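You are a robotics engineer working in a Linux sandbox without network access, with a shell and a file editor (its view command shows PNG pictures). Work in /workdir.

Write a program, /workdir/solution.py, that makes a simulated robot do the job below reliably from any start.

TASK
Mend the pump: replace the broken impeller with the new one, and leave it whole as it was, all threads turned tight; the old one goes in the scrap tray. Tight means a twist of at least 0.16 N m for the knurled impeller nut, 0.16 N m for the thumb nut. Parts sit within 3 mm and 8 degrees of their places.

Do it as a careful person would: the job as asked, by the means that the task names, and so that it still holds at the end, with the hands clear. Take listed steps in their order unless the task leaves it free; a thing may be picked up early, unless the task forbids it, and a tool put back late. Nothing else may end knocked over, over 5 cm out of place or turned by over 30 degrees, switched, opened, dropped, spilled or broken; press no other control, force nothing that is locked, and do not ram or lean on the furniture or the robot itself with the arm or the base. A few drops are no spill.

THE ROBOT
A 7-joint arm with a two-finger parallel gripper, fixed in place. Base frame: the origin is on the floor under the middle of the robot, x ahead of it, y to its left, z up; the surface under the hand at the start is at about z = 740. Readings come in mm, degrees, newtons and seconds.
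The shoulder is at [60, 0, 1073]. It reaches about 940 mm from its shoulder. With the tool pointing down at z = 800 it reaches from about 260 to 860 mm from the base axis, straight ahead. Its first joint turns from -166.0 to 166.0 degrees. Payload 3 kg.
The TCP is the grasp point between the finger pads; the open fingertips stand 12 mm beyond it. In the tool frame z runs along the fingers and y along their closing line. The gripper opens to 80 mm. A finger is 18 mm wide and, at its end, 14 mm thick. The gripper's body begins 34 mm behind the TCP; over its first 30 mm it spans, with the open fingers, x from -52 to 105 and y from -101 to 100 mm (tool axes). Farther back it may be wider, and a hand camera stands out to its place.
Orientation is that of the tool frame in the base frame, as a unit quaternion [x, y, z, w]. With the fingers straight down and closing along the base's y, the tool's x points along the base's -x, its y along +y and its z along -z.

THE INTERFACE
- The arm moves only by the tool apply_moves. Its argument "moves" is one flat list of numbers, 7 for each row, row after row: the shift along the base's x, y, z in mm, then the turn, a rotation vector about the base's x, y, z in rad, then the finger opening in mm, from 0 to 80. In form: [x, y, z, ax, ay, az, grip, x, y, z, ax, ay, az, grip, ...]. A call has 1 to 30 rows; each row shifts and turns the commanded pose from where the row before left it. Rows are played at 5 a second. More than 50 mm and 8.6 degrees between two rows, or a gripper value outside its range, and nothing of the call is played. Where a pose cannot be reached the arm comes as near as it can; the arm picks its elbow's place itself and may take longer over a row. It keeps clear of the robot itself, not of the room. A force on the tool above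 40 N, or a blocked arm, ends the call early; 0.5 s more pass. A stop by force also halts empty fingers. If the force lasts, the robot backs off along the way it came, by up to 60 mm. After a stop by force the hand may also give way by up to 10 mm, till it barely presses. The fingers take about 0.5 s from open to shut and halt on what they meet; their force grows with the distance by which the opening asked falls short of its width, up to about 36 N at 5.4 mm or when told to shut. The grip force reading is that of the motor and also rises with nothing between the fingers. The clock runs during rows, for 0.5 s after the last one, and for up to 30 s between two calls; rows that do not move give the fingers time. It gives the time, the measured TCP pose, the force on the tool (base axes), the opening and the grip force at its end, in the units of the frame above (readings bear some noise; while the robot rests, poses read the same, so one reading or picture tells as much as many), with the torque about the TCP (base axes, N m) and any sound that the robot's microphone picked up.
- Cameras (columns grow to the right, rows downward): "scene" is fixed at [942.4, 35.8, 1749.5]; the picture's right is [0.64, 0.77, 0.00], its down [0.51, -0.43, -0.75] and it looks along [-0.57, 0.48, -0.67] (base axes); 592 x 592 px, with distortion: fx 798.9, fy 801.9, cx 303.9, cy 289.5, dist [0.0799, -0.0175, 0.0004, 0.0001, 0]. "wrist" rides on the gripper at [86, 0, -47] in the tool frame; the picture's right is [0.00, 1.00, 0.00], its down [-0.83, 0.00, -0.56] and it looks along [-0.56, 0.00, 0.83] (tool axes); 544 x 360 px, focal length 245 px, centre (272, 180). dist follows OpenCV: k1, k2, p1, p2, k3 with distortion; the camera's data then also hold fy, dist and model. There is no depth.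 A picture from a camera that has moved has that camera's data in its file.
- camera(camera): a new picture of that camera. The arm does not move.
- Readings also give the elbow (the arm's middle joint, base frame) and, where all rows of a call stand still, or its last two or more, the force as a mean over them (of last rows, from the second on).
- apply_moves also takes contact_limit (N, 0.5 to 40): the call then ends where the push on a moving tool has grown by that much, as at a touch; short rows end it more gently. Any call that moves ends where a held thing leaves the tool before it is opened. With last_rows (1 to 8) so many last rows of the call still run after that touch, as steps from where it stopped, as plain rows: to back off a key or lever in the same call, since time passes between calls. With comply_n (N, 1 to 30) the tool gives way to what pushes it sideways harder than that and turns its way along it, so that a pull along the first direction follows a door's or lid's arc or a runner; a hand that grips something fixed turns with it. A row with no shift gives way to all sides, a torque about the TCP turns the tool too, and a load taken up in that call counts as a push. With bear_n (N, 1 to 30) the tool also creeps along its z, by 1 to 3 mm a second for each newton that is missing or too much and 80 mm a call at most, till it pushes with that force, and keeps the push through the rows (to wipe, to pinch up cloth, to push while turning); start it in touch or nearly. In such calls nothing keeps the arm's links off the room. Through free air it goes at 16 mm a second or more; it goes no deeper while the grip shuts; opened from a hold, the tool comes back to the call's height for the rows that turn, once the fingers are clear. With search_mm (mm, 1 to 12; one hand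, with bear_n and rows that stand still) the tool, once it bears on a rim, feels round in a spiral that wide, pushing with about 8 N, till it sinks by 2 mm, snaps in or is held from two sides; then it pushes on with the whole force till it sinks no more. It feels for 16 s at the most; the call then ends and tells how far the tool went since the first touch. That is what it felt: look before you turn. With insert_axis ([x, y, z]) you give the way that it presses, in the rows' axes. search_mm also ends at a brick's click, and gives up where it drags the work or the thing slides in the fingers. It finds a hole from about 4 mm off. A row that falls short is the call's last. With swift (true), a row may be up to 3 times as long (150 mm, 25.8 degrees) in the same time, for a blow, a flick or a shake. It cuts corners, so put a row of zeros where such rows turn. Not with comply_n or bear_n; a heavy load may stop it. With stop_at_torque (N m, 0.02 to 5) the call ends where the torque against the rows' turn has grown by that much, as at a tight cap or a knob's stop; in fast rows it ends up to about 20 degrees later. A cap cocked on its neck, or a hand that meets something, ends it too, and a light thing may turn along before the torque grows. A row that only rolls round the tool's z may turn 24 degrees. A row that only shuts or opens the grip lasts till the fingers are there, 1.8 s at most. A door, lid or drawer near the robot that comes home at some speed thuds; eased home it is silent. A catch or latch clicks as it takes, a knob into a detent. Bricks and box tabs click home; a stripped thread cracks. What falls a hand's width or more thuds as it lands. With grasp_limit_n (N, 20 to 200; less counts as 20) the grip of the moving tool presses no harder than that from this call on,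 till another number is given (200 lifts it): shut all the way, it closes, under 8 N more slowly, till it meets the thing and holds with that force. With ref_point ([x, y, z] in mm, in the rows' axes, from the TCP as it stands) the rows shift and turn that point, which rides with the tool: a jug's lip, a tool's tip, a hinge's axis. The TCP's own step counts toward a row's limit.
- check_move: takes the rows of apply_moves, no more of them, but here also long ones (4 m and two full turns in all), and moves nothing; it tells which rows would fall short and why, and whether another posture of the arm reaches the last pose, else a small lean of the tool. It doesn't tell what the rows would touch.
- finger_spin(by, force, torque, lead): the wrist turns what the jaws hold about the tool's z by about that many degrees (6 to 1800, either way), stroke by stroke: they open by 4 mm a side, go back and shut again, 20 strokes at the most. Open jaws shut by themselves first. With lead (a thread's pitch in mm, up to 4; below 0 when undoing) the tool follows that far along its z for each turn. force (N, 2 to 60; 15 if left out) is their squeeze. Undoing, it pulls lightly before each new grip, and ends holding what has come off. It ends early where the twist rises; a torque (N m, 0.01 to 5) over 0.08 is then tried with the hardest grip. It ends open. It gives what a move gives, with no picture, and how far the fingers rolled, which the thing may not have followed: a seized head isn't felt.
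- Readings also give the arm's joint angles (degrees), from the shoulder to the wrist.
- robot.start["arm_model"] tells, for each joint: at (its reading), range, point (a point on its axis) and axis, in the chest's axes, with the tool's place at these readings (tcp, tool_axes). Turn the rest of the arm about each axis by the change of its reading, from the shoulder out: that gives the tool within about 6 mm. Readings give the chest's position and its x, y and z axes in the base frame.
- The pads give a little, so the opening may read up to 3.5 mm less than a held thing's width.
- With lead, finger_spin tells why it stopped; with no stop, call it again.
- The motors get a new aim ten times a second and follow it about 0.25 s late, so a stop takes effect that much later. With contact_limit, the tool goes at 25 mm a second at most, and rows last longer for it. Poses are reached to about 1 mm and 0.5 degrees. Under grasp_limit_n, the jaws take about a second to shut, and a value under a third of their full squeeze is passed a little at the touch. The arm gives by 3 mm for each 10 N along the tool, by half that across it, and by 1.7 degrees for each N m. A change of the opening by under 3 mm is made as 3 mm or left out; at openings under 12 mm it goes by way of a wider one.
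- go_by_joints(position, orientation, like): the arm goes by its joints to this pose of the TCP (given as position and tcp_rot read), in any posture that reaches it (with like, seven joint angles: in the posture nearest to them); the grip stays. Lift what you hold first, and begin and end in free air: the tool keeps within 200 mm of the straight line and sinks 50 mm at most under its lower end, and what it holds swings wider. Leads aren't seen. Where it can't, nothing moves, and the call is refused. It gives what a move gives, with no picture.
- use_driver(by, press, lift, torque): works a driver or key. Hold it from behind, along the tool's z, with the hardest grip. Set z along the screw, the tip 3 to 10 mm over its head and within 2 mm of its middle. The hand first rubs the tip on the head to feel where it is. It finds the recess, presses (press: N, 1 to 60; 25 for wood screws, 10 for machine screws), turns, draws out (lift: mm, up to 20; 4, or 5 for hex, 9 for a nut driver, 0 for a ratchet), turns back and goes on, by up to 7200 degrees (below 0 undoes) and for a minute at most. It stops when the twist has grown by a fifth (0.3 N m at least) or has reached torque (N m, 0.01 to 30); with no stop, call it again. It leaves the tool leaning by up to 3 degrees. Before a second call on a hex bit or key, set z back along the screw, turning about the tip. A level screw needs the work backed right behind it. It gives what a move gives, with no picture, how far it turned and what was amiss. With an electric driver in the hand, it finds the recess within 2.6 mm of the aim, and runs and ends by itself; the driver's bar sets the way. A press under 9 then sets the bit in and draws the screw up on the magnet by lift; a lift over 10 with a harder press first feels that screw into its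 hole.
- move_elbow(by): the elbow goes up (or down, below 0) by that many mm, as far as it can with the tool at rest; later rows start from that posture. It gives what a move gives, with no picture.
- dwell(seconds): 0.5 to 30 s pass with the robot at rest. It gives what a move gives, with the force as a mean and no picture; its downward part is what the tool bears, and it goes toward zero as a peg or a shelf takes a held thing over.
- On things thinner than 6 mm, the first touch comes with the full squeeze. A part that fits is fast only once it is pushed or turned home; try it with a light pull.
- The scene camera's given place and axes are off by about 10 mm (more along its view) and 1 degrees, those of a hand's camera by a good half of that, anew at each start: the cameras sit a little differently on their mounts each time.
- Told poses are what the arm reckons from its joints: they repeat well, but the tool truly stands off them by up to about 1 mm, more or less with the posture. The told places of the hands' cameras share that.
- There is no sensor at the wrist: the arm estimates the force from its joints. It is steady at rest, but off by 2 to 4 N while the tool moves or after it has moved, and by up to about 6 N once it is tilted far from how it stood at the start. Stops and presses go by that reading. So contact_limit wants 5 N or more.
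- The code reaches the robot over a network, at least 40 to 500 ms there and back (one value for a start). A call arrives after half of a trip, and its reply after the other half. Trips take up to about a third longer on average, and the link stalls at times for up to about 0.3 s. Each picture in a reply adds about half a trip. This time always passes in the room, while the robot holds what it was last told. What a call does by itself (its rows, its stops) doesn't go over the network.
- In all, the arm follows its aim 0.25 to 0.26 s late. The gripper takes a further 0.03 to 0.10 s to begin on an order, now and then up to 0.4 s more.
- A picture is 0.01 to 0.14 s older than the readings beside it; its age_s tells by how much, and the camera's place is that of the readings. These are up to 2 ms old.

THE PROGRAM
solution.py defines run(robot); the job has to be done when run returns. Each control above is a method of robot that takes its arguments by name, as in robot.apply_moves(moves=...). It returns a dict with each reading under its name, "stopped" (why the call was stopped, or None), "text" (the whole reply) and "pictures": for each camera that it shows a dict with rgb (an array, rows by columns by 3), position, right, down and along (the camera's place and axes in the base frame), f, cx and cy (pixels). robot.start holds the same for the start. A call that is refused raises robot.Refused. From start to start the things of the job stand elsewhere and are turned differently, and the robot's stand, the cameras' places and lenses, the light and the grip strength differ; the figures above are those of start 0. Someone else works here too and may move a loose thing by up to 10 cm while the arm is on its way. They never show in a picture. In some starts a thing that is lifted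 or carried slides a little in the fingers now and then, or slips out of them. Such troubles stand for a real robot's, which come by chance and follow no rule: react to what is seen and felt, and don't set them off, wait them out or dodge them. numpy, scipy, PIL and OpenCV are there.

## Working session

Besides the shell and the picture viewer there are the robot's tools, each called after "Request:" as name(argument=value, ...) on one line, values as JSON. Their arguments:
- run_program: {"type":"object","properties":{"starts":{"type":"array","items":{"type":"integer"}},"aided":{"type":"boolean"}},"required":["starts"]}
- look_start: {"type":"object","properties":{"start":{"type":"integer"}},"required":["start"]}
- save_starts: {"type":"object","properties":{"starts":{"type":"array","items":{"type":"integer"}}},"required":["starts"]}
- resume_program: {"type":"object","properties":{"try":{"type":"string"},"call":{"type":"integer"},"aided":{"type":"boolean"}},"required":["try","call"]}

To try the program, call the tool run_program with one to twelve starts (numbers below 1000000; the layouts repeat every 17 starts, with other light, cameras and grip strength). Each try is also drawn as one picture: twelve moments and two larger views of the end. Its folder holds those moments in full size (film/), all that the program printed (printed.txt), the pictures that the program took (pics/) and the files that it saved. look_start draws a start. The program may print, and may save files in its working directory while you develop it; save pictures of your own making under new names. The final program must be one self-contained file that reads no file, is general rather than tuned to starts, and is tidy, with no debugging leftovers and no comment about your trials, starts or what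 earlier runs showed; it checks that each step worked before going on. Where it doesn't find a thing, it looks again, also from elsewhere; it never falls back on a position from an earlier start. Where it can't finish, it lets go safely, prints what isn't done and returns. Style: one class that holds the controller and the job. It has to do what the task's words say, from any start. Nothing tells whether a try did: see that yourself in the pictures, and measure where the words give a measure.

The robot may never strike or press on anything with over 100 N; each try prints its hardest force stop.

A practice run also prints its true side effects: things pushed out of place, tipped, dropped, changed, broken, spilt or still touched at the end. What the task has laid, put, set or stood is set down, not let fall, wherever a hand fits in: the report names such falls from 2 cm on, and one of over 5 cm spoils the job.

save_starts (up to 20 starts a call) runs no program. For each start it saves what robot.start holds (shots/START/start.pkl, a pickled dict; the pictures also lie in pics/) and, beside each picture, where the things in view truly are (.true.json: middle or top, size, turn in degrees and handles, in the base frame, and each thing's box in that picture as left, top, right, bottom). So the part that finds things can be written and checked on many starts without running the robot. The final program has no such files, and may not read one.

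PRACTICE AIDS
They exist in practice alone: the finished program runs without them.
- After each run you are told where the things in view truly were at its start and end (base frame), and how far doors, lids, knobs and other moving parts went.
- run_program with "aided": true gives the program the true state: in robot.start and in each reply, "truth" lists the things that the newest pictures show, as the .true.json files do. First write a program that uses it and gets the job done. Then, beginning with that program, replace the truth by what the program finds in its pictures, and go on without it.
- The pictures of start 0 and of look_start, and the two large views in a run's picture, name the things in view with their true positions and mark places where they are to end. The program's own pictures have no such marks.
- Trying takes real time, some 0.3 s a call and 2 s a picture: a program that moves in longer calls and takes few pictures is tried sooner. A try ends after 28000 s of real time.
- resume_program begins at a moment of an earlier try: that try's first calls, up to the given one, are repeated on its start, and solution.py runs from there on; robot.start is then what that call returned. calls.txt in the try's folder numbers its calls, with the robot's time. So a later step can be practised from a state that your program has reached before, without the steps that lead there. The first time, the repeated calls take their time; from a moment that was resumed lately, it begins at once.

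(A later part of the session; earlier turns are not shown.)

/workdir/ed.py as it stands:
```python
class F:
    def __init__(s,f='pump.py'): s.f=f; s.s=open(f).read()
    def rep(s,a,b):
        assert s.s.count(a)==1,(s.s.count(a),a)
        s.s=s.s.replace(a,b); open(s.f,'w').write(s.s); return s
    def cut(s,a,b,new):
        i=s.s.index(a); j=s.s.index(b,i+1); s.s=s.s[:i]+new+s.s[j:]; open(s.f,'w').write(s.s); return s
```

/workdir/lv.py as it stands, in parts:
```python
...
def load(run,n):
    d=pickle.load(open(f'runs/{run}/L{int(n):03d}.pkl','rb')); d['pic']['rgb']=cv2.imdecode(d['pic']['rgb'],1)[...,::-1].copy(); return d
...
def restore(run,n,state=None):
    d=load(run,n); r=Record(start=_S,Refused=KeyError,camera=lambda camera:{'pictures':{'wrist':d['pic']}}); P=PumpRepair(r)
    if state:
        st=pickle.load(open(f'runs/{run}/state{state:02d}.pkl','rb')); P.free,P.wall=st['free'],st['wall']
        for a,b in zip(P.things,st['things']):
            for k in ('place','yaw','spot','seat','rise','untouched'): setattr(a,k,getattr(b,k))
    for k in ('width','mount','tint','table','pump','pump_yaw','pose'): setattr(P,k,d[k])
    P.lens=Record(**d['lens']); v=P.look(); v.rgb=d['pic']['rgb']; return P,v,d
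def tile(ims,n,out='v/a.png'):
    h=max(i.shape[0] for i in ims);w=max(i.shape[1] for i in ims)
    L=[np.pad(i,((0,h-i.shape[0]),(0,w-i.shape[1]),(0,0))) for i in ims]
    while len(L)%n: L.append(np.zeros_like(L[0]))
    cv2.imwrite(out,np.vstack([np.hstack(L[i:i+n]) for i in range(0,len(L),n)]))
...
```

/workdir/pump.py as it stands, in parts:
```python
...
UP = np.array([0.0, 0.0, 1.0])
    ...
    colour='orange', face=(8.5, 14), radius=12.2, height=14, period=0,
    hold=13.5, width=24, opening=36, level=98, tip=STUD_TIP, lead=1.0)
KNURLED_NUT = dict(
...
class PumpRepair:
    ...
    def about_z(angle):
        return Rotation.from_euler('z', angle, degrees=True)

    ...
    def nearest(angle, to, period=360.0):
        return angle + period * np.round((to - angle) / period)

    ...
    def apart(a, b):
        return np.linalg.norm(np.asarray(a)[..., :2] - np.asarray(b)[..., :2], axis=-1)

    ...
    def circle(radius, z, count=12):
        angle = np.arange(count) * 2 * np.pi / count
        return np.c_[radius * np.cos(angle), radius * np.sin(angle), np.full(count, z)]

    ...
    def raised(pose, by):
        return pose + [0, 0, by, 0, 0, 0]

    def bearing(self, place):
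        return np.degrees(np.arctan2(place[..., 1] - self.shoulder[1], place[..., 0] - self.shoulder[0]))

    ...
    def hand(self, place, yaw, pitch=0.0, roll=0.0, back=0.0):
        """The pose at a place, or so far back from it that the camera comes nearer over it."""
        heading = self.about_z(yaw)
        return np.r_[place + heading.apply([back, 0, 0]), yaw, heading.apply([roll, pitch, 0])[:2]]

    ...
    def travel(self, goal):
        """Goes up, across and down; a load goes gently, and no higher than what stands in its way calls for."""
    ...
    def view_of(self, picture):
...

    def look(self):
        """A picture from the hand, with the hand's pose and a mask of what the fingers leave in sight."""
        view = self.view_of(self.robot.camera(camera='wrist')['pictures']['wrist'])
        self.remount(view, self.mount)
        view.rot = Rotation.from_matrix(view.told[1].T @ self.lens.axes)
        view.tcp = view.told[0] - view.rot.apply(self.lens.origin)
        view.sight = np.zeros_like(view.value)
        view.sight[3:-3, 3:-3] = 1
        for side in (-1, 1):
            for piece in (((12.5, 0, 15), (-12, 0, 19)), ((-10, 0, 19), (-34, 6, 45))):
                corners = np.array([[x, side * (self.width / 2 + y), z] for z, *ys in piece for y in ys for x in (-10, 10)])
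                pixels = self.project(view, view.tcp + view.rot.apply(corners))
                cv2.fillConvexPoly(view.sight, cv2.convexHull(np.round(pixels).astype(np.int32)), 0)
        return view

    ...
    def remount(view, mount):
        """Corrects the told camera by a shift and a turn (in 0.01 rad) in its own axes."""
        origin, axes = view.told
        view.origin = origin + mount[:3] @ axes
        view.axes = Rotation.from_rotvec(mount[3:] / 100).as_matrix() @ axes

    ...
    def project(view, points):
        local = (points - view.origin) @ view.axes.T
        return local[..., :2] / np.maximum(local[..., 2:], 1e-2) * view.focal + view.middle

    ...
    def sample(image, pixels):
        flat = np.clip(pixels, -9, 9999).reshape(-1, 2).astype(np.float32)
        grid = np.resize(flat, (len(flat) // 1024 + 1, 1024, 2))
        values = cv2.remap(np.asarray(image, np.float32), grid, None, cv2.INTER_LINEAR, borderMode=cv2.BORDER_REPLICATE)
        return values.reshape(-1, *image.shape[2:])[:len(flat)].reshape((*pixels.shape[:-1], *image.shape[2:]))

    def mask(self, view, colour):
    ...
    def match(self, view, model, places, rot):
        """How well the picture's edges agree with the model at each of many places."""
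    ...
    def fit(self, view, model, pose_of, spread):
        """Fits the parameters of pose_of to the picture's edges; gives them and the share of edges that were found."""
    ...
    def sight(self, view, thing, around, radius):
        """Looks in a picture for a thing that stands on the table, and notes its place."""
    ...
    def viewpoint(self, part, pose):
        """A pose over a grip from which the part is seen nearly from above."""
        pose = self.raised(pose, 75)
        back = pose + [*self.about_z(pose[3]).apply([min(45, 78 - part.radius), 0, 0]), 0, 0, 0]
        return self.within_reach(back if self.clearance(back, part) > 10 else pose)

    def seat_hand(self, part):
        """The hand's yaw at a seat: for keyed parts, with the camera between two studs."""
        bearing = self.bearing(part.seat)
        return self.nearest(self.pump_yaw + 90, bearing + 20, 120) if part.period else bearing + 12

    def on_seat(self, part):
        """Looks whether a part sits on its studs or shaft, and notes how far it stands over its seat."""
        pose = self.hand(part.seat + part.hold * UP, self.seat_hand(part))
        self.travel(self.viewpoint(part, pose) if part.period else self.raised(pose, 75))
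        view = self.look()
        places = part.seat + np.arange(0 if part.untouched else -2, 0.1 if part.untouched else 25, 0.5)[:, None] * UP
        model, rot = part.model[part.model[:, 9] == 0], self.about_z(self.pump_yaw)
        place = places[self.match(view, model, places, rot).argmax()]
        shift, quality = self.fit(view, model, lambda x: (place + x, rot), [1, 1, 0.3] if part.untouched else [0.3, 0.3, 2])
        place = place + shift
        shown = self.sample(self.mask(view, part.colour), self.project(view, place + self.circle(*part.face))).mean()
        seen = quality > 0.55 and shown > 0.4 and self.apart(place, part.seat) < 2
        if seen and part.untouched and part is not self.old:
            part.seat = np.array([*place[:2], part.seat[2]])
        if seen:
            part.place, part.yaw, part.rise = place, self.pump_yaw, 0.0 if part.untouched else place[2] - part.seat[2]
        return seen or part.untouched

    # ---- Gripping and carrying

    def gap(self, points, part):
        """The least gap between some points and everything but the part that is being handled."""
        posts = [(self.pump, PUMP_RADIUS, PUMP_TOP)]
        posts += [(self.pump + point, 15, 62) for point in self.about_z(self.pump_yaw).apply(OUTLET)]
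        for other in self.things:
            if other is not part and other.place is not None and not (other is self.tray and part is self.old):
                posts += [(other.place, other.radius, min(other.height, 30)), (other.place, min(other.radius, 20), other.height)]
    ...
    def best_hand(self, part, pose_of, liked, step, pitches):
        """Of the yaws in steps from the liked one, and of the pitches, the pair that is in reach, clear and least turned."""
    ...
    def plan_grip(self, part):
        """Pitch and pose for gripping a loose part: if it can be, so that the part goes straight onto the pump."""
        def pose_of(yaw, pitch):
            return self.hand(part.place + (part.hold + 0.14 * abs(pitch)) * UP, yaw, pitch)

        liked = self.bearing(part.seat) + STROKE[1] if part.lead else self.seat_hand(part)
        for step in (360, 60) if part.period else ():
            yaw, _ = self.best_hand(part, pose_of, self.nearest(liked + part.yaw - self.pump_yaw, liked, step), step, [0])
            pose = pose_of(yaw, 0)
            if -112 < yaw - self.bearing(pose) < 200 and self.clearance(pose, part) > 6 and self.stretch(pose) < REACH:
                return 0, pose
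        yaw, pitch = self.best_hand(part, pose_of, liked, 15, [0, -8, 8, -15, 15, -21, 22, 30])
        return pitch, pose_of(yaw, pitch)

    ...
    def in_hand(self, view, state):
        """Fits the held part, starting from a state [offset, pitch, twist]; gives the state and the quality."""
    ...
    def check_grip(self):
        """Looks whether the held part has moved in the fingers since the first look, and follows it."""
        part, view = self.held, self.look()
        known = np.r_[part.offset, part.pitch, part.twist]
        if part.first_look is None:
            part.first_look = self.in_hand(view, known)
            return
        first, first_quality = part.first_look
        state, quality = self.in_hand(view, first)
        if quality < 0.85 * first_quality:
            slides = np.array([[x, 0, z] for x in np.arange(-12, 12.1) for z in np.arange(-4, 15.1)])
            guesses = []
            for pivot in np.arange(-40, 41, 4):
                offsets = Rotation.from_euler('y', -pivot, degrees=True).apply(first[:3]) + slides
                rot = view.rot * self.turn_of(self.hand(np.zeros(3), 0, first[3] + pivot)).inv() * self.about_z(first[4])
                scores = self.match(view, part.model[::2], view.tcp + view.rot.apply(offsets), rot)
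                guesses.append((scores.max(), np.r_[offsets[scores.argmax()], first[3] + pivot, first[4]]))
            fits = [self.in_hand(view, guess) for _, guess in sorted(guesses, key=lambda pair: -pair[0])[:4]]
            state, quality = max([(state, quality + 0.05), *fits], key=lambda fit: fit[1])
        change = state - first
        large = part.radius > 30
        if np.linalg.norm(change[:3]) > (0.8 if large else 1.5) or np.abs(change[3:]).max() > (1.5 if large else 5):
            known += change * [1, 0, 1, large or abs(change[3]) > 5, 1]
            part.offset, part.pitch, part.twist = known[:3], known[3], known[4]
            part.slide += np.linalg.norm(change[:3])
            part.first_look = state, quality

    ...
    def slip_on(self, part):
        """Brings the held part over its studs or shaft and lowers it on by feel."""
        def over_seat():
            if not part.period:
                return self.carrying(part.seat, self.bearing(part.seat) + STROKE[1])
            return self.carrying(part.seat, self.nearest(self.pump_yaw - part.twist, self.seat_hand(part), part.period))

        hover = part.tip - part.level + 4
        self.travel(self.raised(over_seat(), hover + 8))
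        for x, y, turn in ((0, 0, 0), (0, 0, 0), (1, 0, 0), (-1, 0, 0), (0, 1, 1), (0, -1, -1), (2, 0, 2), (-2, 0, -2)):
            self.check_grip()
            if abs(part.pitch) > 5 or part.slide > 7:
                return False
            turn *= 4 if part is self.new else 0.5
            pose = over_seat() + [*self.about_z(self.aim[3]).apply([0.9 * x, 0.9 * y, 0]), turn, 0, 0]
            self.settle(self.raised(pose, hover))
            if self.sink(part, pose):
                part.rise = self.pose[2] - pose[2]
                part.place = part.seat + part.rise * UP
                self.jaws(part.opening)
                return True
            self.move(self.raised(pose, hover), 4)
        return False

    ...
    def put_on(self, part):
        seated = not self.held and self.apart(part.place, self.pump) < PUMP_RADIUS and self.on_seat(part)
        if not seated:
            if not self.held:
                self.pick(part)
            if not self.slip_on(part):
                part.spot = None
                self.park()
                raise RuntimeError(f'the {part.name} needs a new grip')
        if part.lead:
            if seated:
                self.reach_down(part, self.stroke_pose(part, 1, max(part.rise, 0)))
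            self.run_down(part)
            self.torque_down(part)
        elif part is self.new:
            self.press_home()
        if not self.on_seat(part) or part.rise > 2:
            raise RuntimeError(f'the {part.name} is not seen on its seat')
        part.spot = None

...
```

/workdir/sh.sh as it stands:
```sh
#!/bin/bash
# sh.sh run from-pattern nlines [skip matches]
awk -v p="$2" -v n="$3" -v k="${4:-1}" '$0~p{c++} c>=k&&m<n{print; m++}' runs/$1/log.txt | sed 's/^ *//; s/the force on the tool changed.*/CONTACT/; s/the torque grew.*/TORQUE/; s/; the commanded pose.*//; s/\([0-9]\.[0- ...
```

```bash
cd /workdir && W=220 ./sh.sh 037_start13 '>put_on strainer' 42 | grep -v "LOOK\|settle\|1r " | cut -c1-260; echo; grep -h "grip strainer" runs/037_start13/log.txt | tail -n 14 | cut -c1-330 | sed -n '1,3p'; echo;  for s in 9 12; do grep -n -B14 "TROUBLE.*new grip" runs/037_start$s/log.txt | grep "grip \|search" | cut -c1-300; done
```

```text
>put_on strainer cage
>pick strainer cage
#418 780.0 8r [-239.1, 16.4, -41.9] a-0 g48  -> (-40.9 694.8 857.1) F (-1.0 0.6 0.9) Tz 0.07 w 47.8 
search strainer cage view63 R 10 ([-30.9, 678.7, 739.7] -23.01 0.1) truth [31.0, 696.0, 739.5] yaw 1.0 tilt 0 err [-61.9, -17.3, 0.2] t 0.03
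search strainer cage view63 R 120 ([29.5, 697.3, 739.6] 1.3 0.91) truth [31.0, 696.0, 739.5] yaw 1.0 tilt 0 err [-1.5, 1.3, 0.1] t 0.17
#420 783.1 10r [82.0, 9.6, -0.1] a-59 g48  -> (40.8 704.6 858.1) F (-1.0 1.5 -0.2) Tz -0.09 w 47.8 
search strainer cage view64 R 10 ([29.6, 696.4, 739.6] 1.33 0.91) truth [31.0, 696.0, 739.5] yaw 1.0 tilt 0 err [-1.4, 0.4, 0.1] t 0.1
>reach_down strainer cage [29.6, 696.4, 782.1, 31.3, 0.0, 0.0]
#423 785.3 2r [0.1, 0.2, -56.6] a0 g48  -> (29.5 696.5 801.1) F (-0.5 1.1 0.3) Tz -0.03 w 47.8 
#424 786.7 4r [0.0, 0.0, -17.7] a0 g48 cl8} -> (29.8 695.9 783.0) F (-0.6 1.4 1.4) Tz 0.0 w 47.8 
grip strainer cage state [-0.1, -0.0, 42.4, 0.0, -29.8] slide 0.0 first ([-0.4, 0.4, 42.6, 0.1, -29.9] 0.86) fits (([-0.4, 0.4, 42.6, 0.1, -29.9] 0.86))  truth [30.0, 697.0, 740.5] yaw 1.0 tilt 0 err [-0.7, -0.0, -0.9]
>slip_on strainer cage
#432 797.5 20r [170.4, -31.0, 121.7] a119 g0  -> (200.5 664.7 903.2) F (-0.7 1.2 0.8) Tz -0.07 w 33.0 
grip strainer cage state [-0.1, -0.0, 42.4, 0.0, -29.8] slide 0.0 first ([-0.4, 0.4, 42.6, 0.1, -29.9] 0.86) fits (([-0.4, 0.4, 42.5, 0.1, -29.8] 0.88))  truth [201.0, 665.0, 861.5] yaw 120.0 tilt 0 err [-0.5, -0.2, -0.7
>sink strainer cage [199.9, 665.6, 852.2, 150.2, 0.0, 0.0]
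grip strainer cage state [-0.4, -0.0, 47.2, 0.6, -29.7] slide 4.8 first ([-0.7, 0.3, 47.4, 0.7, -29.8] 0.76) fits (([0.3, 0.3, 42.3, 0.2, -29.9] 0.23)) ([-0.7, 0.3, 47.4, 0.7, -29.8] 0.76) truth [201.0, 666.0, 848.5] yaw
>sink strainer cage [199.7, 665.7, 857.0, 150.1, -0.3, -0.5]

  grip strainer cage state [-0.2, -0.0, 42.5, 0.0, -90.1] slide 0.00 first ([-0.7, 0.4, 42.3, 0.3, -90.5] 0.62) fits (([-0.7, 0.4, 42.3, 0.3, -90.5] 0.62))  truth [200.0, 666.0, 809.5] yaw 0.0 tilt 0 err [-0.4, -0.4, 0.2]
      grip strainer cage state [-0.2, -0.0, 42.5, 0.0, -90.1] slide 0.00 first ([-0.7, 0.4, 42.3, 0.3, -90.5] 0.62) fits (([-0.7, 0.4, 42.3, 0.3, -90.3] 0.86))  truth [-40.0, 680.0, 788.5] yaw 0.0 tilt 0 err [0.2, 0.0, -0.8]
    grip strainer cage state [-0.1, -0.0, 42.4, 0.0, -29.8] slide 0.00 first ([-0.4, 0.4, 42.6, 0.1, -29.9] 0.86) fits (([-0.4, 0.4, 42.6, 0.1, -29.9] 0.86))  truth [30.0, 697.0, 740.5] yaw 1.0 tilt 0 err [-0.7, -0.0, -0.9]

584-    grip thumb nut 3 state [1.7, 0.0, 14.5, -8.0, -185.4] slide 0.00 first ([1.4, 0.2, 14.7, -7.2, -185.4] 0.82) fits (([1.3, 0.2, 14.7, -7.0, -185.4] 0.91))  truth [484.0, 276.0, 861.0] yaw 76.0 tilt 0 err [-1.0, 0.3, -0.5]
589-      grip thumb nut 3 state [1.7, 0.0, 14.5, -8.0, -185.4] slide 0.00 first ([1.4, 0.2, 14.7, -7.2, -185.4] 0.82) fits (([1.4, 0.1, 14.7, -7.0, -185.4] 0.84))  truth [541.0, 165.0, 789.0] yaw 1.0 tilt 0 err [-0.7, -0.3, -0.5]
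596-    search thumb nut 3 view70 R 25 ([540.0, 165.1, 739.2] -120.57 0.94) truth [540.0, 165.0, 740.0] yaw 1.0 tilt 0 err [-0.0, 0.1, -0.8] t 0.01
391-    grip new impeller state [3.9, -0.0, 26.6, -8.0, -68.0] slide 0.00 first ([3.8, -0.1, 26.8, -6.8, -67.9] 0.82) fits (([4.4, 0.0, 26.5, -7.8, -68.0] 0.80))  truth [150.0, 566.0, 838.5] yaw 180.0 tilt 1 err [0.1, -0.9, -0.2]
396-      grip new impeller state [3.9, -0.0, 26.6, -8.0, -68.0] slide 0.00 first ([3.8, -0.1, 26.8, -6.8, -67.9] 0.82) fits (([4.2, -0.0, 26.6, -7.5, -68.0] 0.80))  truth [-184.0, 490.0, 789.5] yaw 180.0 tilt 0 err [-0.5, -0.3, -0.4]
403-    search new impeller view50 R 25 ([-184.1, 489.8, 739.8] -0.06 0.81) truth [-184.0, 490.0, 739.5] yaw 180.0 tilt 0 err [-0.1, -0.2, 0.3] t 0.07
742-    grip thumb nut 1 state [1.9, 0.0, 14.6, -8.0, -68.4] slide 0.00 first ([1.5, -0.1, 14.8, -7.5, -68.4] 0.99) fits (([1.6, -0.1, 14.7, -7.9, -68.4] 0.91))  truth [151.0, 619.0, 862.0] yaw 130.0 tilt 0 err [0.1, -0.1, -0.1]
747-      grip thumb nut 1 state [1.9, 0.0, 14.6, -8.0, -68.4] slide 0.00 first ([1.5, -0.1, 14.8, -7.5, -68.4] 0.99) fits (([1.6, -0.1, 14.7, -7.6, -68.4] 0.92))  truth [-29.0, 575.0, 789.0] yaw -20.0 tilt 0 err [-0.1, 0.3, -0.2]
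754-    search thumb nut 1 view79 R 25 ([-29.3, 574.9, 739.7] -29.83 1.00) truth [-29.0, 575.0, 740.0] yaw -20.0 tilt 0 err [-0.3, -0.1, -0.3] t 0.01
```

```bash
cd /workdir && awk '/>put_on strainer/{c++} c>=1&&m<75{print; m++}' runs/037_start13/log.txt | tail -n 52 | sed 's/^ *//; s/the force on the tool changed.*/CONTACT/; s/ gf [0-9.]* j3 [-0-9.]*//; s/first.*truth/truth/' | grep -v "LOOK\|>settle" | cut -c1-170; python3 - <<'E'
import pickle
E
```

```text
#432 797.50 20r [170.4, -31.0, 121.7] a119 g0  -> (200.50 664.70 903.20) F (-0.70 1.20 0.80) Tz -0.07 w 33.00 
grip strainer cage state [-0.1, -0.0, 42.4, 0.0, -29.8] slide 0.00 truth [201.0, 665.0, 861.5] yaw 120.0 tilt 0 err [-0.5, -0.2, -0.7]
#434 798.60 1r [-0.2, 0.3, -7.9] a0 g0  -> (200.40 665.20 895.90) F (0.80 -0.10 1.40) Tz 0.05 w 32.80 
#435 799.50 1r [-0.4, 0.3, -0.2] a0 g0  -> (199.80 666.00 895.90) F (1.50 0.00 0.10) Tz 0.04 w 32.80 
#436 800.30 1r [0.1, -0.3, -0.2] a-0 g0  -> (199.40 665.50 895.70) F (2.50 0.70 1.00) Tz 0.17 w 32.80 
#437 801.10 1r [0.3, 0.1, -0.0] a-0 g0  -> (199.70 665.30 895.60) F (2.20 1.20 0.90) Tz 0.04 w 32.80 
>sink strainer cage [199.9, 665.6, 852.2, 150.2, 0.0, 0.0]
#438 802.50 11r [0.0, 0.0, -12.9] a0 g0 {'contact_limit': 5.5} -> (199.80 665.40 895.30) F (1.90 1.00 0.80) Tz 0.09 w 32.80 stopped in row 4: CONTACT
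#439 803.30 1r [0.1, 0.2, 0.4] a-0 g0  -> (199.90 665.60 895.80) F (1.20 1.70 0.90) Tz -0.12 w 32.80 
grip strainer cage state [-0.4, -0.0, 47.2, 0.6, -29.7] slide 4.80 truth [201.0, 666.0, 848.5] yaw 116.0 tilt 1 err [-1.6, -0.2, 0.1]
#441 804.70 1r [-0.2, 0.1, 4.7] a0 g0  -> (200.20 665.30 900.00) F (0.80 1.20 -1.10) Tz -0.13 w 32.80 
#442 805.50 1r [-0.3, 0.3, 0.3] a0 g0  -> (199.60 666.30 900.90) F (1.10 0.30 -1.20) Tz 0.03 w 32.80 
#443 806.40 1r [0.1, -0.4, -0.3] a0 g0  -> (200.00 666.30 900.40) F (0.70 0.40 -1.00) Tz -0.04 w 32.80 
#444 807.20 1r [-0.2, -0.4, 0.0] a0 g0  -> (199.50 665.50 900.50) F (0.70 1.00 -0.80) Tz -0.06 w 32.80 
>sink strainer cage [199.7, 665.7, 857.0, 150.1, -0.3, -0.5]
#445 809.20 11r [0.0, 0.0, -13.0] a0 g0 {'contact_limit': 5.5} -> (199.50 665.70 896.10) F (0.70 1.70 1.40) Tz 0.11 w 32.80 stopped in row 7: CONTACT
#446 810.20 2r [0.2, -0.0, 4.4] a0 g0  -> (199.40 665.50 900.20) F (0.40 1.10 -1.20) Tz 0.00 w 32.80 
grip strainer cage state [-0.4, -0.0, 47.2, 0.6, -29.7] slide 4.80 truth [200.0, 665.0, 853.5] yaw 117.0 tilt 0 err [-0.4, 0.4, -0.5]
#448 811.30 1r [-0.7, 0.5, 0.1] a0 g0  -> (199.40 665.60 900.30) F (0.40 1.00 -1.30) Tz -0.02 w 32.80 
#449 812.10 1r [-0.3, 0.4, 0.1] a0 g0  -> (198.80 666.40 901.00) F (0.30 0.60 -2.00) Tz -0.12 w 32.80 
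>sink strainer cage [198.9, 666.1, 857.0, 150.1, -0.3, -0.5]
#450 814.20 12r [0.0, 0.0, -13.2] a0 g0 {'contact_limit': 5.5} -> (198.80 666.10 896.00) F (-0.50 0.30 1.50) Tz 0.03 w 32.80 stopped in row 8: CONTACT
#451 815.40 2r [0.1, 0.0, 4.5] a0 g0  -> (198.80 665.90 900.50) F (0.00 0.40 -1.70) Tz -0.10 w 32.80 
grip strainer cage state [-0.4, -0.0, 47.2, 0.6, -29.7] slide 4.80 truth [200.0, 666.0, 853.5] yaw 117.0 tilt 0 err [-1.0, -0.2, -0.2]
#453 816.50 1r [1.6, -0.8, -0.0] a0 g0  -> (200.30 666.00 900.00) F (-0.20 0.20 -0.60) Tz -0.05 w 32.80 
#454 817.30 1r [0.1, -0.5, 0.3] a0 g0  -> (201.20 665.00 900.90) F (-0.60 0.80 -0.50) Tz -0.14 w 32.80 
#455 818.20 1r [-0.5, 0.2, -0.3] a0 g0  -> (199.90 664.20 900.20) F (0.60 1.70 0.20) Tz -0.04 w 32.80 
#456 819.00 1r [0.4, 0.7, 0.2] a0 g0  -> (200.20 665.70 900.30) F (-0.20 0.40 0.70) Tz -0.09 w 32.80 
#457 819.90 1r [0.2, -0.3, 0.1] a0 g0  -> (201.10 664.90 901.10) F (0.00 0.30 -0.20) Tz -0.01 w 32.80 
>sink strainer cage [200.5, 665.2, 857.0, 150.1, -0.3, -0.5]
#458 822.00 12r [0.0, 0.0, -13.3] a0 g0 {'contact_limit': 5.5} -> (201.00 665.60 896.00) F (0.00 -0.10 1.80) Tz 0.10 w 32.80 stopped in row 8: CONTACT
#459 823.00 2r [-0.5, -0.4, 4.5] a0 g0  -> (200.20 664.40 899.70) F (0.60 1.00 -2.90) Tz -0.03 w 32.80 
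grip strainer cage state [-0.4, -0.0, 47.2, 0.6, -29.7] slide 4.80 truth [201.0, 664.0, 852.5] yaw 117.0 tilt 0 err [-0.6, 0.3, -0.0]
#461 824.10 1r [-1.1, -0.1, 0.2] a1 g0  -> (199.20 664.80 900.30) F (1.30 1.30 -2.30) Tz -0.08 w 32.80 
>sink strainer cage [199.3, 664.9, 857.0, 150.6, -0.3, -0.5]
#462 826.30 11r [0.0, 0.0, -13.0] a0 g0 {'contact_limit': 5.5} -> (199.10 665.20 895.10) F (0.00 1.10 0.20) Tz 0.05 w 32.80 stopped in row 8: CONTACT
#463 827.50 2r [0.2, -0.3, 5.4] a-0 g0  -> (199.50 664.70 899.90) F (-0.60 1.00 -3.50) Tz -0.15 w 32.80 
grip strainer cage state [-0.4, -0.0, 47.2, 0.6, -29.7] slide 4.80 truth [200.0, 664.0, 852.5] yaw 117.0 tilt 0 err [-0.3, 0.6, 0.2]
#465 828.50 1r [0.8, 1.6, 0.2] a-1 g0  -> (200.30 666.90 900.10) F (-0.70 1.10 -2.00) Tz 0.00 w 32.80 
#466 829.40 1r [-0.1, -0.3, 0.3] a-0 g0  -> (200.30 665.70 901.10) F (0.40 1.50 -2.00) Tz 0.03 w 32.80 
```

```bash
cd /workdir && python3 - <<'E'
import pickle,glob,numpy as np
from scipy.spatial.transform import Rotation as R
for s in (0,1,2,3,4,5,7,8,9,12,13,14):
    D=[]
    for f in sorted(glob.glob(f'runs/037_start{s}/L*.pkl')):
        d=pickle.load(open(f,'rb')); p=d['pic']; ax=np.array([p['right'],p['down'],p['along']]); rot=R.from_matrix(ax.T@d['lens']['axes'])
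        D.append(np.array(p['position'])-rot.apply(d['lens']['origin'])-d['pose'][:3])
    D=np.array(D); n=np.linalg.norm(D[:,:2],axis=1)
    print(s,np.round(d['lens']['origin'],2),'z med %.2f sd %.2f'%(np.median(D[:,2]),D[:,2].std()),'xy pct',np.round(np.percentile(n,[50,75,90,97,100]),2),'age',p.get('age_s'))
E
cat runs/037_start0/calls.txt | sed -n '1,6p' | cut -c1-250
```

```text
0 [ 85.6   -0.33 -47.9 ] z med 0.09 sd 0.33 xy pct [0.27 0.45 0.74 0.94 1.28] age 0.035
1 [ 8.590e+01 -3.000e-02 -4.803e+01] z med -0.31 sd 0.27 xy pct [0.38 0.56 0.78 1.18 1.34] age 0.052
2 [ 85.6  -0.1 -47.8] z med 0.16 sd 0.34 xy pct [0.37 0.59 0.76 0.81 0.88] age 0.093
3 [ 85.5   0.  -47.9] z med -0.06 sd 0.36 xy pct [0.41 0.62 0.84 0.93 1.15] age 0.048
4 [ 85.5  -0.3 -47.8] z med -0.11 sd 0.21 xy pct [0.34 0.52 0.78 1.06 1.55] age 0.031
5 [ 85.6  -0.3 -48. ] z med -0.11 sd 0.32 xy pct [0.27 0.39 0.54 0.9  1.38] age 0.037
7 [ 85.7   -0.17 -47.83] z med 0.08 sd 0.29 xy pct [0.3  0.42 0.57 0.9  1.2 ] age 0.115
8 [ 85.7  -0.4 -47.6] z med 0.21 sd 0.23 xy pct [0.25 0.42 0.55 0.69 1.1 ] age 0.024
9 [ 8.570e+01 -7.000e-02 -4.763e+01] z med 0.24 sd 0.23 xy pct [0.33 0.43 0.55 0.67 1.24] age 0.137
12 [ 85.8  -0.2 -47.9] z med -0.05 sd 0.23 xy pct [0.26 0.4  0.53 0.75 1.01] age 0.034
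13 [ 85.6   -0.23 -47.9 ] z med -0.08 sd 0.32 xy pct [0.26 0.41 0.73 0.99 1.53] age 0.101
14 [ 85.7  -0.3 -47.8] z med 0.34 sd 0.24 xy pct [0.33 0.46 0.58 0.67 1.36] age 0.114
1 0.1 s camera
2 3.0 s go_by_joints
3 4.6 s apply_moves
4 4.7 s camera
5 7.9 s apply_moves
6 8.0 s camera
```

```bash
cd /workdir && python3 - <<'E'
from ed import F
f=F('pump.py')
f.cut("    def look(self):","        view.sight = np.zeros_like",'''    def look(self):
        """A picture from the hand at rest, with the hand's pose and a mask of what the fingers leave in sight."""
        before = self.pose[:3]
        for _ in range(3):
            view = self.view_of(self.robot.camera(camera='wrist')['pictures']['wrist'])
            view.rot = Rotation.from_matrix(view.told[1].T @ self.lens.axes)
            view.tcp = view.told[0] - view.rot.apply(self.lens.origin)
            if self.apart(view.tcp, before) < 0.6:
                break
            before = view.tcp
        self.remount(view, self.mount)
''')
f.rep("hold=13.5, width=24","hold=14.5, width=24")
f.cut("    def on_seat(self, part):","    # ---- Gripping and carrying",'''    def on_seat(self, part):
        """Looks, from up to three sides, whether a part sits on its studs or shaft, and notes how far over its seat."""
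        model, rot = part.model[part.model[:, 9] == 0], self.about_z(self.pump_yaw)
        first = self.seat_hand(part)
        for yaw in (first, first + 120, first - 120):
            pose = self.hand(part.seat + part.hold * UP, yaw)
            if not -112 < yaw - self.bearing(pose) < 200:
                continue
            self.travel(self.viewpoint(part, pose) if part.period else self.raised(pose, 75))
            view = self.look()
            rises = [0] if part.untouched else np.arange(-2, 25, 0.5)
            places = part.seat + self.about_z(yaw).apply([[0, y, z] for y in np.arange(-2, 2.1, 0.5) for z in rises])
            place = places[self.match(view, model, places, rot).argmax()]
            shift, quality = self.fit(view, model, lambda x: (place + self.about_z(yaw).apply(x), rot),
                                      [1, 1, 0.3] if part.untouched else [0.3, 1, 2])
            place = place + self.about_z(yaw).apply(shift)
            shown = self.sample(self.mask(view, part.colour), self.project(view, place + self.circle(*part.face))).mean()
            if quality > 0.55 and shown > 0.4 and self.apart(place, part.seat) < 3:
                if part.untouched and part is not self.old:
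                    part.seat = np.array([*place[:2], part.seat[2]])
                part.place, part.yaw, part.rise = place, self.pump_yaw, 0.0 if part.untouched else place[2] - part.seat[2]
                return True
        return part.untouched

''')
f.rep("""        change = state - first
        large""","""        if part.period == 120:
            fits = [self.in_hand(view, state + [0, 0, 0, 0, turn]) for turn in np.arange(-9, 9.1, 1.5)]
            state, quality = max([(state, quality + 0.02), *fits], key=lambda fit: fit[1])
        change = state - first
        large""")
f.rep("for step in (360, 60) if part.period else ():","for step in (360, 60) if part.period else (15,):")
f.rep("""            yaw, _ = self.best_hand(part, pose_of, self.nearest(liked + part.yaw - self.pump_yaw, liked, step), step, [0])
""","""            fitting = self.nearest(liked + part.yaw - self.pump_yaw, liked, step)
            yaw, _ = self.best_hand(part, pose_of, fitting, step, [0])
""")
f.rep("""        hover = part.tip - part.level + 4
        self.travel(""","""        if abs(part.pitch) > 5:
            return False
        hover = part.tip - part.level + 4
        self.travel(""")
f.rep("or part.rise > 2:","or part.rise > 2.5:")
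E
for s in 1 3 5 9 12 13; do grep -B3 -A22 "TROUBLE.*slipped" runs/037_start$s/log.txt | grep -B3 "TROUBLE.*slipped" | grep '#' | tail -n 8 | grep -v "w 2[0-9]\|w 3[0-9]\|w 4[0-9]\|LOOK" | sed 's/^ *//; s/ gf [0-9.]* j3 [-0-9.]*//' | cut -c1-220;  grep "scene truth" runs/037_start$s/log.txt | head -0; grep -A14 "TROUBLE.*slipped" runs/037_start$s/log.txt | grep "TROUBLE\|search\|seat" | sed 's/^ *//' | cut -c1-150; done
```

```text
#200 369.90 8r [0.0, 0.0, 47.5] a0 g0  -> (-1.40 614.60 861.70) F (-0.90 2.60 -0.90) Tz -0.14 w 0.00 stopped in row 7: the held thing left the tool; the commanded pose is now the measured one
TROUBLE RuntimeError('the suction plate slipped out of the fingers')
seat suction plate True ([0.1, 0.0, 0.3] 0.87) d [0.1, 0.0, 0.3] truth [0.0, 615.0, 805.5] yaw 0.0 tilt 0 err [-1.2, -0.3, 0.3]
#397 767.80 16r [199.0, 29.3, 121.5] a0 g0  -> (27.30 689.60 832.10) F (-1.40 1.30 0.30) Tz -0.04 w 0.00 stopped in row 4: the held thing left the tool; the commanded pose is now the measured one
TROUBLE RuntimeError('the strainer cage slipped out of the fingers')
search strainer cage view61 R 10 ([31.4, 687.1, 740.2] -57.90 0.21) truth [-1.0, 687.0, 739.5] yaw 0.0 tilt 0 err [32.4, 0.1, 0.7] t 0.09
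search strainer cage view61 R 120 ([-1.2, 686.4, 740.2] 0.08 0.91) truth [-1.0, 687.0, 739.5] yaw 0.0 tilt 0 err [-0.2, -0.6, 0.7] t 0.12
search strainer cage view62 R 10 ([-1.4, 686.4, 740.2] 0.13 0.91) truth [-1.0, 687.0, 739.5] yaw 0.0 tilt 0 err [-0.4, -0.6, 0.7] t 0.10
#186 411.30 13r [-199.8, -30.0, -64.5] a-0 g0  -> (-99.90 585.70 831.20) F (-1.50 -1.40 -1.90) Tz 0.08 w 0.00 stopped in row 13: the held thing left the tool; the commanded pose is now the measured one
TROUBLE RuntimeError('the thumb nut 1 slipped out of the fingers')
seat thumb nut 1 False ([0.0, -0.0, -0.5] 0.14) d [-122.3, 25.9, -98.0] truth [-15.0, 689.0, 740.0] yaw -36.0 tilt 0 err [-7.8, 5.7, 0.5]
search thumb nut 1 view15 R 150 ([-15.1, 689.2, 740.5] -0.46 0.93) truth [-15.0, 689.0, 740.0] yaw -36.0 tilt 0 err [-0.1, 0.2, 0.5] t 0.02
TROUBLE RuntimeError('the strainer cage slipped out of the fingers')
seat strainer cage False ([-0.0, 0.0, 0.9] 0.09) d [-199.7, -29.5, -70.0] truth [-72.0, 599.0, 739.5] yaw 0.0 tilt 0 err [-27.9, -13.3, 1.0]
search strainer cage view30 R 150 ([-71.7, 598.7, 740.5] -0.48 0.90) truth [-72.0, 599.0, 739.5] yaw 0.0 tilt 0 err [0.3, -0.3, 1.0] t 0.14
#292 532.80 18r [58.5, -177.6, 99.0] a96 g0  -> (430.50 445.70 849.80) F (0.90 -0.40 -1.50) Tz -0.21 w 0.00 stopped in row 8: the held thing left the tool; the commanded pose is now the measured one
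TROUBLE RuntimeError('the new impeller slipped out of the fingers')
search new impeller view49 R 10 ([418.4, 447.9, 739.2] -44.47 0.72) truth [419.0, 449.0, 739.5] yaw 63.0 tilt 0 err [-0.6, -1.1, -0.3] t 0.06
search new impeller view50 R 10 ([418.2, 447.9, 739.2] -57.63 0.83) truth [419.0, 449.0, 739.5] yaw 63.0 tilt 0 err [-0.8, -1.1, -0.3] t 0.07
#63 123.30 19r [-149.7, 36.7, -71.8] a-120 g0  -> (0.10 654.10 803.20) F (0.00 -0.20 1.80) Tz 0.13 w 0.00 stopped in row 19: the held thing left the tool; the commanded pose is now the measured one
TROUBLE RuntimeError('the thumb nut 1 slipped out of the fingers')
seat thumb nut 1 False ([-0.0, -0.0, -0.2] 0.16) d [-150.0, 35.7, -98.0] truth [4.0, 657.0, 740.0] yaw 10.0 tilt 0 err [-3.9, -2.9, -0.3]
search thumb nut 1 view15 R 150 ([3.7, 657.0, 739.7] 0.05 0.94) truth [4.0, 657.0, 740.0] yaw 10.0 tilt 0 err [-0.3, 0.0, -0.3] t 0.02
#254 480.90 23r [0.0, 0.0, -56.9] a0 g0 {'contact_limit': 6} -> (-164.00 680.80 780.90) F (-0.80 -0.20 1.40) Tz 0.24 w 0.00 stopped in row 9: the held thing left the tool; the commanded pose is now the measured one
#306 564.00 17r [-189.0, 100.3, 98.9] a-48 g0  -> (358.50 580.90 814.50) F (-0.50 -1.10 0.70) Tz -0.08 w 0.00 stopped in row 4: the held thing left the tool; the commanded pose is now the measured one
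TROUBLE RuntimeError('the impeller nut slipped out of the fingers')
seat impeller nut False ([-0.0, 0.1, 0.8] 0.33) d [-363.9, 16.0, -74.0] truth -
search impeller nut view41 R 150 ([-166.5, 679.2, 739.7] 0.38 1.00) truth [-165.0, 679.0, 740.0] yaw -22.0 tilt 0 err [-1.5, 0.2, -0.3] t 0.07
TROUBLE RuntimeError('the new impeller slipped out of the fingers')
search new impeller view50 R 10 ([363.5, 576.9, 739.7] 43.56 0.10) truth [394.0, 567.0, 739.5] yaw -133.0 tilt 0 err [-30.5, 9.9, 0.2] t 0.05
search new impeller view50 R 120 ([394.2, 567.8, 739.7] 47.65 0.76) truth [394.0, 567.0, 739.5] yaw -133.0 tilt 0 err [0.2, 0.8, 0.2] t 0.11
search new impeller view51 R 10 ([394.0, 567.8, 739.7] 41.86 0.78) truth [394.0, 567.0, 739.5] yaw -133.0 tilt 0 err [0.0, 0.8, 0.2] t 0.09
```

```bash
cd /workdir && ls runs | tr '\n' ' ' | tail -c 700; echo; for d in runs/035_start*; do echo == $d; grep -v "^t \|slid\|TROUBLE" $d/printed.txt | cut -c1-200; done | head -120
```

```text
9_start7 019_start9 020_start5 021_start14 021_start2 021_start5 021_start9 022_start5 023_start5 024_start8 028_start5 028_start52 028_start57 029_start0 029_start5 029_start9 030_start0 030_start1 030_start12 030_start14 030_start2 030_start3 030_start4 030_start5 030_start6 030_start7 030_start8 030_start9 031_start6 032_start1 032_start10 032_start13 032_start16 032_start6 032_start9 033_start10 034_start16 035_start1 035_start10 035_start11 035_start13 035_start14 035_start15 035_start16 035_start17 035_start2 035_start4 035_start6 035_start7 036_start9 037_start0 037_start1 037_start12 037_start13 037_start14 037_start2 037_start3 037_start4 037_start5 037_start7 037_start8 037_start9 
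== runs/035_start1
DROP thumb nut 1 L 14 at r94 -> r91 moved 4 z13 tilt 0
DROP thumb nut 2 L 21 at r128 -> r143 moved 60 z13 tilt 90
DROP thumb nut 3 L 28 at r132 -> r131 moved 9 z7 tilt 0
DROP impeller nut L 45 at r63 -> r53 moved 11 z73 tilt 0
== runs/035_start10
DROP thumb nut 1 L 14 at r132 -> r121 moved 11 z13 tilt 90
DROP thumb nut 2 L 21 at r76 -> r191 moved 143 z13 tilt 90
DROP thumb nut 3 L 28 at r80 -> r262 moved 182 z7 tilt 180
DROP impeller nut L 46 at r54 -> r23 moved 31 z72 tilt 134
== runs/035_start11
DROP thumb nut 1 L 14 at r114 -> r133 moved 34 z7 tilt 0
DROP thumb nut 2 L 21 at r99 -> r96 moved 3 z13 tilt 0
DROP thumb nut 3 L 28 at r113 -> r124 moved 12 z7 tilt 0
DROP suction plate L 40 at r107 -> r86 moved 29 z62 tilt 67
== runs/035_start13
DROP thumb nut 1 L 14 at r85 -> r84 moved 3 z13 tilt 0
DROP thumb nut 2 L 21 at r84 -> r117 moved 33 z7 tilt 0
DROP thumb nut 3 L 28 at r131 -> r123 moved 9 z7 tilt 0
DROP impeller nut L 45 at r27 -> r24 moved 18 z70 tilt 90
== runs/035_start14
DROP thumb nut 1 L 14 at r117 -> r246 moved 142 z7 tilt 180
DROP thumb nut 2 L 21 at r98 -> r128 moved 30 z13 tilt 90
DROP thumb nut 3 L 28 at r78 -> r225 moved 148 z7 tilt 0
natural the strainer cage slipped out of the fingers
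DROP strainer cage L 36 at r0 -> r1 moved 1 z91 tilt 0
== runs/035_start15
DROP thumb nut 1 L 14 at r97 -> r218 moved 124 z7 tilt 0
DROP thumb nut 2 L 21 at r127 -> r127 moved 3 z7 tilt 0
DROP thumb nut 3 L 28 at r117 -> r112 moved 6 z7 tilt 0
DROP impeller nut L 50 at r93 -> r104 moved 14 z12 tilt 90
DROP broken impeller L 56 at r65 -> r134 moved 74 z13 tilt 0
DROP new impeller L 63 at r58 -> r160 moved 102 z14 tilt 180
== runs/035_start16
DROP thumb nut 1 L 14 at r99 -> r337 moved 245 z7 tilt 0
DROP thumb nut 2 L 21 at r126 -> r145 moved 21 z7 tilt 0
DROP thumb nut 3 L 28 at r98 -> r114 moved 26 z7 tilt 0
DROP impeller nut L 45 at r96 -> r1111 moved 1015 z-728 tilt 90
DROP broken impeller L 51 at r92 -> r205 moved 116 z43 tilt 0
natural the fingers missed the new impeller
DROP new impeller L 56 at r140 -> r133 moved 50 z13 tilt 0
== runs/035_start17
DROP thumb nut 1 L 14 at r71 -> r206 moved 142 z13 tilt 90
DROP thumb nut 2 L 21 at r118 -> r258 moved 149 z7 tilt 0
DROP thumb nut 3 L 28 at r98 -> r114 moved 24 z13 tilt 90
DROP impeller nut L 45 at r68 -> r59 moved 9 z73 tilt 0
== runs/035_start2
DROP thumb nut 1 L 14 at r105 -> r129 moved 24 z7 tilt 0
DROP thumb nut 2 L 21 at r121 -> r130 moved 12 z7 tilt 0
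DROP thumb nut 3 L 28 at r95 -> r462 moved 367 z-733 tilt 180
DROP suction plate L 40 at r109 -> r159 moved 50 z22 tilt 12
DROP impeller nut L 47 at r41 -> r24 moved 21 z70 tilt 90
== runs/035_start4
DROP thumb nut 1 L 14 at r97 -> r282 moved 189 z7 tilt 0
DROP thumb nut 2 L 21 at r70 -> r243 moved 176 z7 tilt 0
DROP thumb nut 3 L 28 at r79 -> r158 moved 80 z13 tilt 145
DROP strainer cage L 35 at r139 -> r154 moved 15 z21 tilt 0
DROP suction plate L 42 at r27 -> r11 moved 16 z118 tilt 0
== runs/035_start6
DROP thumb nut 1 L 14 at r94 -> r104 moved 15 z13 tilt 90
DROP thumb nut 2 L 21 at r115 -> r108 moved 42 z7 tilt 180
DROP thumb nut 3 L 28 at r128 -> r130 moved 49 z7 tilt 180
DROP impeller nut L 45 at r104 -> r101 moved 3 z13 tilt 0
DROP new impeller L 57 at r52 -> r234 moved 182 z14 tilt 180
== runs/035_start7
DROP thumb nut 1 L 14 at r92 -> r197 moved 108 z7 tilt 0
DROP thumb nut 2 L 21 at r92 -> r80 moved 16 z19 tilt 90
DROP thumb nut 3 L 28 at r130 -> r116 moved 22 z7 tilt 0
DROP suction plate L 40 at r136 -> r128 moved 9 z64 tilt 11
```

```bash
cd /workdir && cat > cases.py <<'E'
import glob,re,pickle,numpy as np
from lv import *
def cases(pattern='035_start*'):
    out=[]
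    for d in sorted(glob.glob('runs/'+pattern)):
        for l in open(d+'/printed.txt'):
            m=re.match(r'DROP (.*) L (\d+) at r(\d+) -> r(\d+) moved (\d+) z(-?\d+) tilt (\d+)',l)
            if m and int(m[6])>0: out.append(dict(run=d[5:],name=m[1],L=int(m[2]),r=int(m[4]),z=int(m[6]),tilt=int(m[7]),moved=int(m[5])))
    return out
def setup(c):
    P,v,d=restore(c['run'],c['L'],c['L']+20); views=[]; truths=[]
    for k in range(4):
        Q,v,d=restore(c['run'],c['L']+k); views.append(v); truths+=d['truth']
    part=[t for t in P.things if t.name==c['name']][0]
    key={'impeller nut':'knurled'}.get(part.name,part.name.rstrip(' 123'))
    ts=[t for t in truths if key in t['name'] and t.get('centre')]
    known=[o.place for o in P.nuts if o is not part] if 'thumb' in key else []
    ts=[t for t in ts if all(P.apart(t['centre'],p)>5 for p in known)]
    return P,part,views,(ts[0] if ts else None)
E
python3 - <<'E'
from cases import *
C=cases(); ims=[]
sel=[c for c in C if (c['run'],c['L']) in [('035_start6',21),('035_start6',28),('035_start11',14),('035_start1',21),('035_start4',28),('035_start7',21),('035_start10',46),('035_start15',50),('035_start1',45)]]
for c in sel:
    P,part,views,t=setup(c); print(c,t, np.round(views[0].origin-[*P.pump]))
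    row=[]
    for v in views:
        x,y=P.project(v,np.array(t['centre'])).astype(int); im=np.pad(v.rgb,((40,40),(40,40),(0,0)))[y+10:y+70,x+10:x+70,::-1]
        row.append(cv2.resize(im,None,fx=2.5,fy=2.5,interpolation=cv2.INTER_CUBIC) if im.shape[:2]==(60,60) else np.zeros((150,150,3),np.uint8))
    im=np.hstack(row).copy(); cv2.putText(im,f"{c['name']} tilt {c['tilt']}",(3,12),0,.4,(0,255,255),1); ims.append(im)
tile(ims,2)
E
```

```text
{'run': '035_start1', 'name': 'thumb nut 2', 'L': 21, 'r': 143, 'z': 13, 'tilt': 90, 'moved': 60} {'name': 'thumb nut', 'centre': [97.0, 511.0, 753.0], 'size': [25.0, 25.0, 14.0], 'yaw': 7.0, 'tilt': 90, 'foot_top_z': [735.0, 770.0]} [  42. -209.  259.]
{'run': '035_start1', 'name': 'impeller nut', 'L': 45, 'r': 53, 'z': 73, 'tilt': 0, 'moved': 11} {'name': 'knurled impeller nut', 'centre': [-5.0, 562.0, 813.0], 'size': [23.0, 23.0, 14.0], 'yaw': 94.0, 'tilt': 0, 'foot_top_z': [806.0, 820.0]} [   4. -150.  259.]
{'run': '035_start10', 'name': 'impeller nut', 'L': 46, 'r': 23, 'z': 72, 'tilt': 134, 'moved': 31} {'name': 'knurled impeller nut', 'centre': [177.0, 614.0, 812.0], 'size': [23.0, 23.0, 14.0], 'yaw': 76.0, 'tilt': 134, 'foot_top_z': [797.0, 827.0]} [-68. -86. 265.]
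{'run': '035_start11', 'name': 'thumb nut 1', 'L': 14, 'r': 133, 'z': 7, 'tilt': 0, 'moved': 34} {'name': 'thumb nut', 'centre': [-22.0, 718.0, 747.0], 'size': [25.0, 25.0, 14.0], 'yaw': -16.0, 'tilt': 0, 'foot_top_z': [740.0, 754.0]} [-91. -15. 268.]
{'run': '035_start15', 'name': 'impeller nut', 'L': 50, 'r': 104, 'z': 12, 'tilt': 90, 'moved': 14} {'name': 'knurled impeller nut', 'centre': [55.0, 709.0, 752.0], 'size': [23.0, 23.0, 14.0], 'yaw': 92.0, 'tilt': 90, 'foot_top_z': [737.0, 766.0]} [-88. -41. 276.]
{'run': '035_start4', 'name': 'thumb nut 3', 'L': 28, 'r': 158, 'z': 13, 'tilt': 145, 'moved': 80} {'name': 'thumb nut', 'centre': [269.0, 561.0, 753.0], 'size': [25.0, 25.0, 14.0], 'yaw': -28.0, 'tilt': 145, 'foot_top_z': [737.0, 768.0]} [  38. -145.  263.]
{'run': '035_start6', 'name': 'thumb nut 2', 'L': 21, 'r': 108, 'z': 7, 'tilt': 180, 'moved': 42} {'name': 'thumb nut', 'centre': [-58.0, 624.0, 747.0], 'size': [25.0, 25.0, 14.0], 'yaw': -86.0, 'tilt': 180, 'foot_top_z': [740.0, 754.0]} [ -96. -113.  263.]
{'run': '035_start6', 'name': 'thumb nut 3', 'L': 28, 'r': 130, 'z': 7, 'tilt': 180, 'moved': 49} {'name': 'thumb nut', 'centre': [180.0, 624.0, 747.0], 'size': [25.0, 25.0, 14.0], 'yaw': -60.0, 'tilt': 180, 'foot_top_z': [740.0, 754.0]} [100. -23. 264.]
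{'run': '035_start7', 'name': 'thumb nut 2', 'L': 21, 'r': 80, 'z': 19, 'tilt': 90, 'moved': 16} {'name': 'thumb nut', 'centre': [90.0, 662.0, 759.0], 'size': [25.0, 25.0, 14.0], 'yaw': 171.0, 'tilt': 90, 'foot_top_z': [744.0, 773.0]} [ -66. -153.  260.]
```

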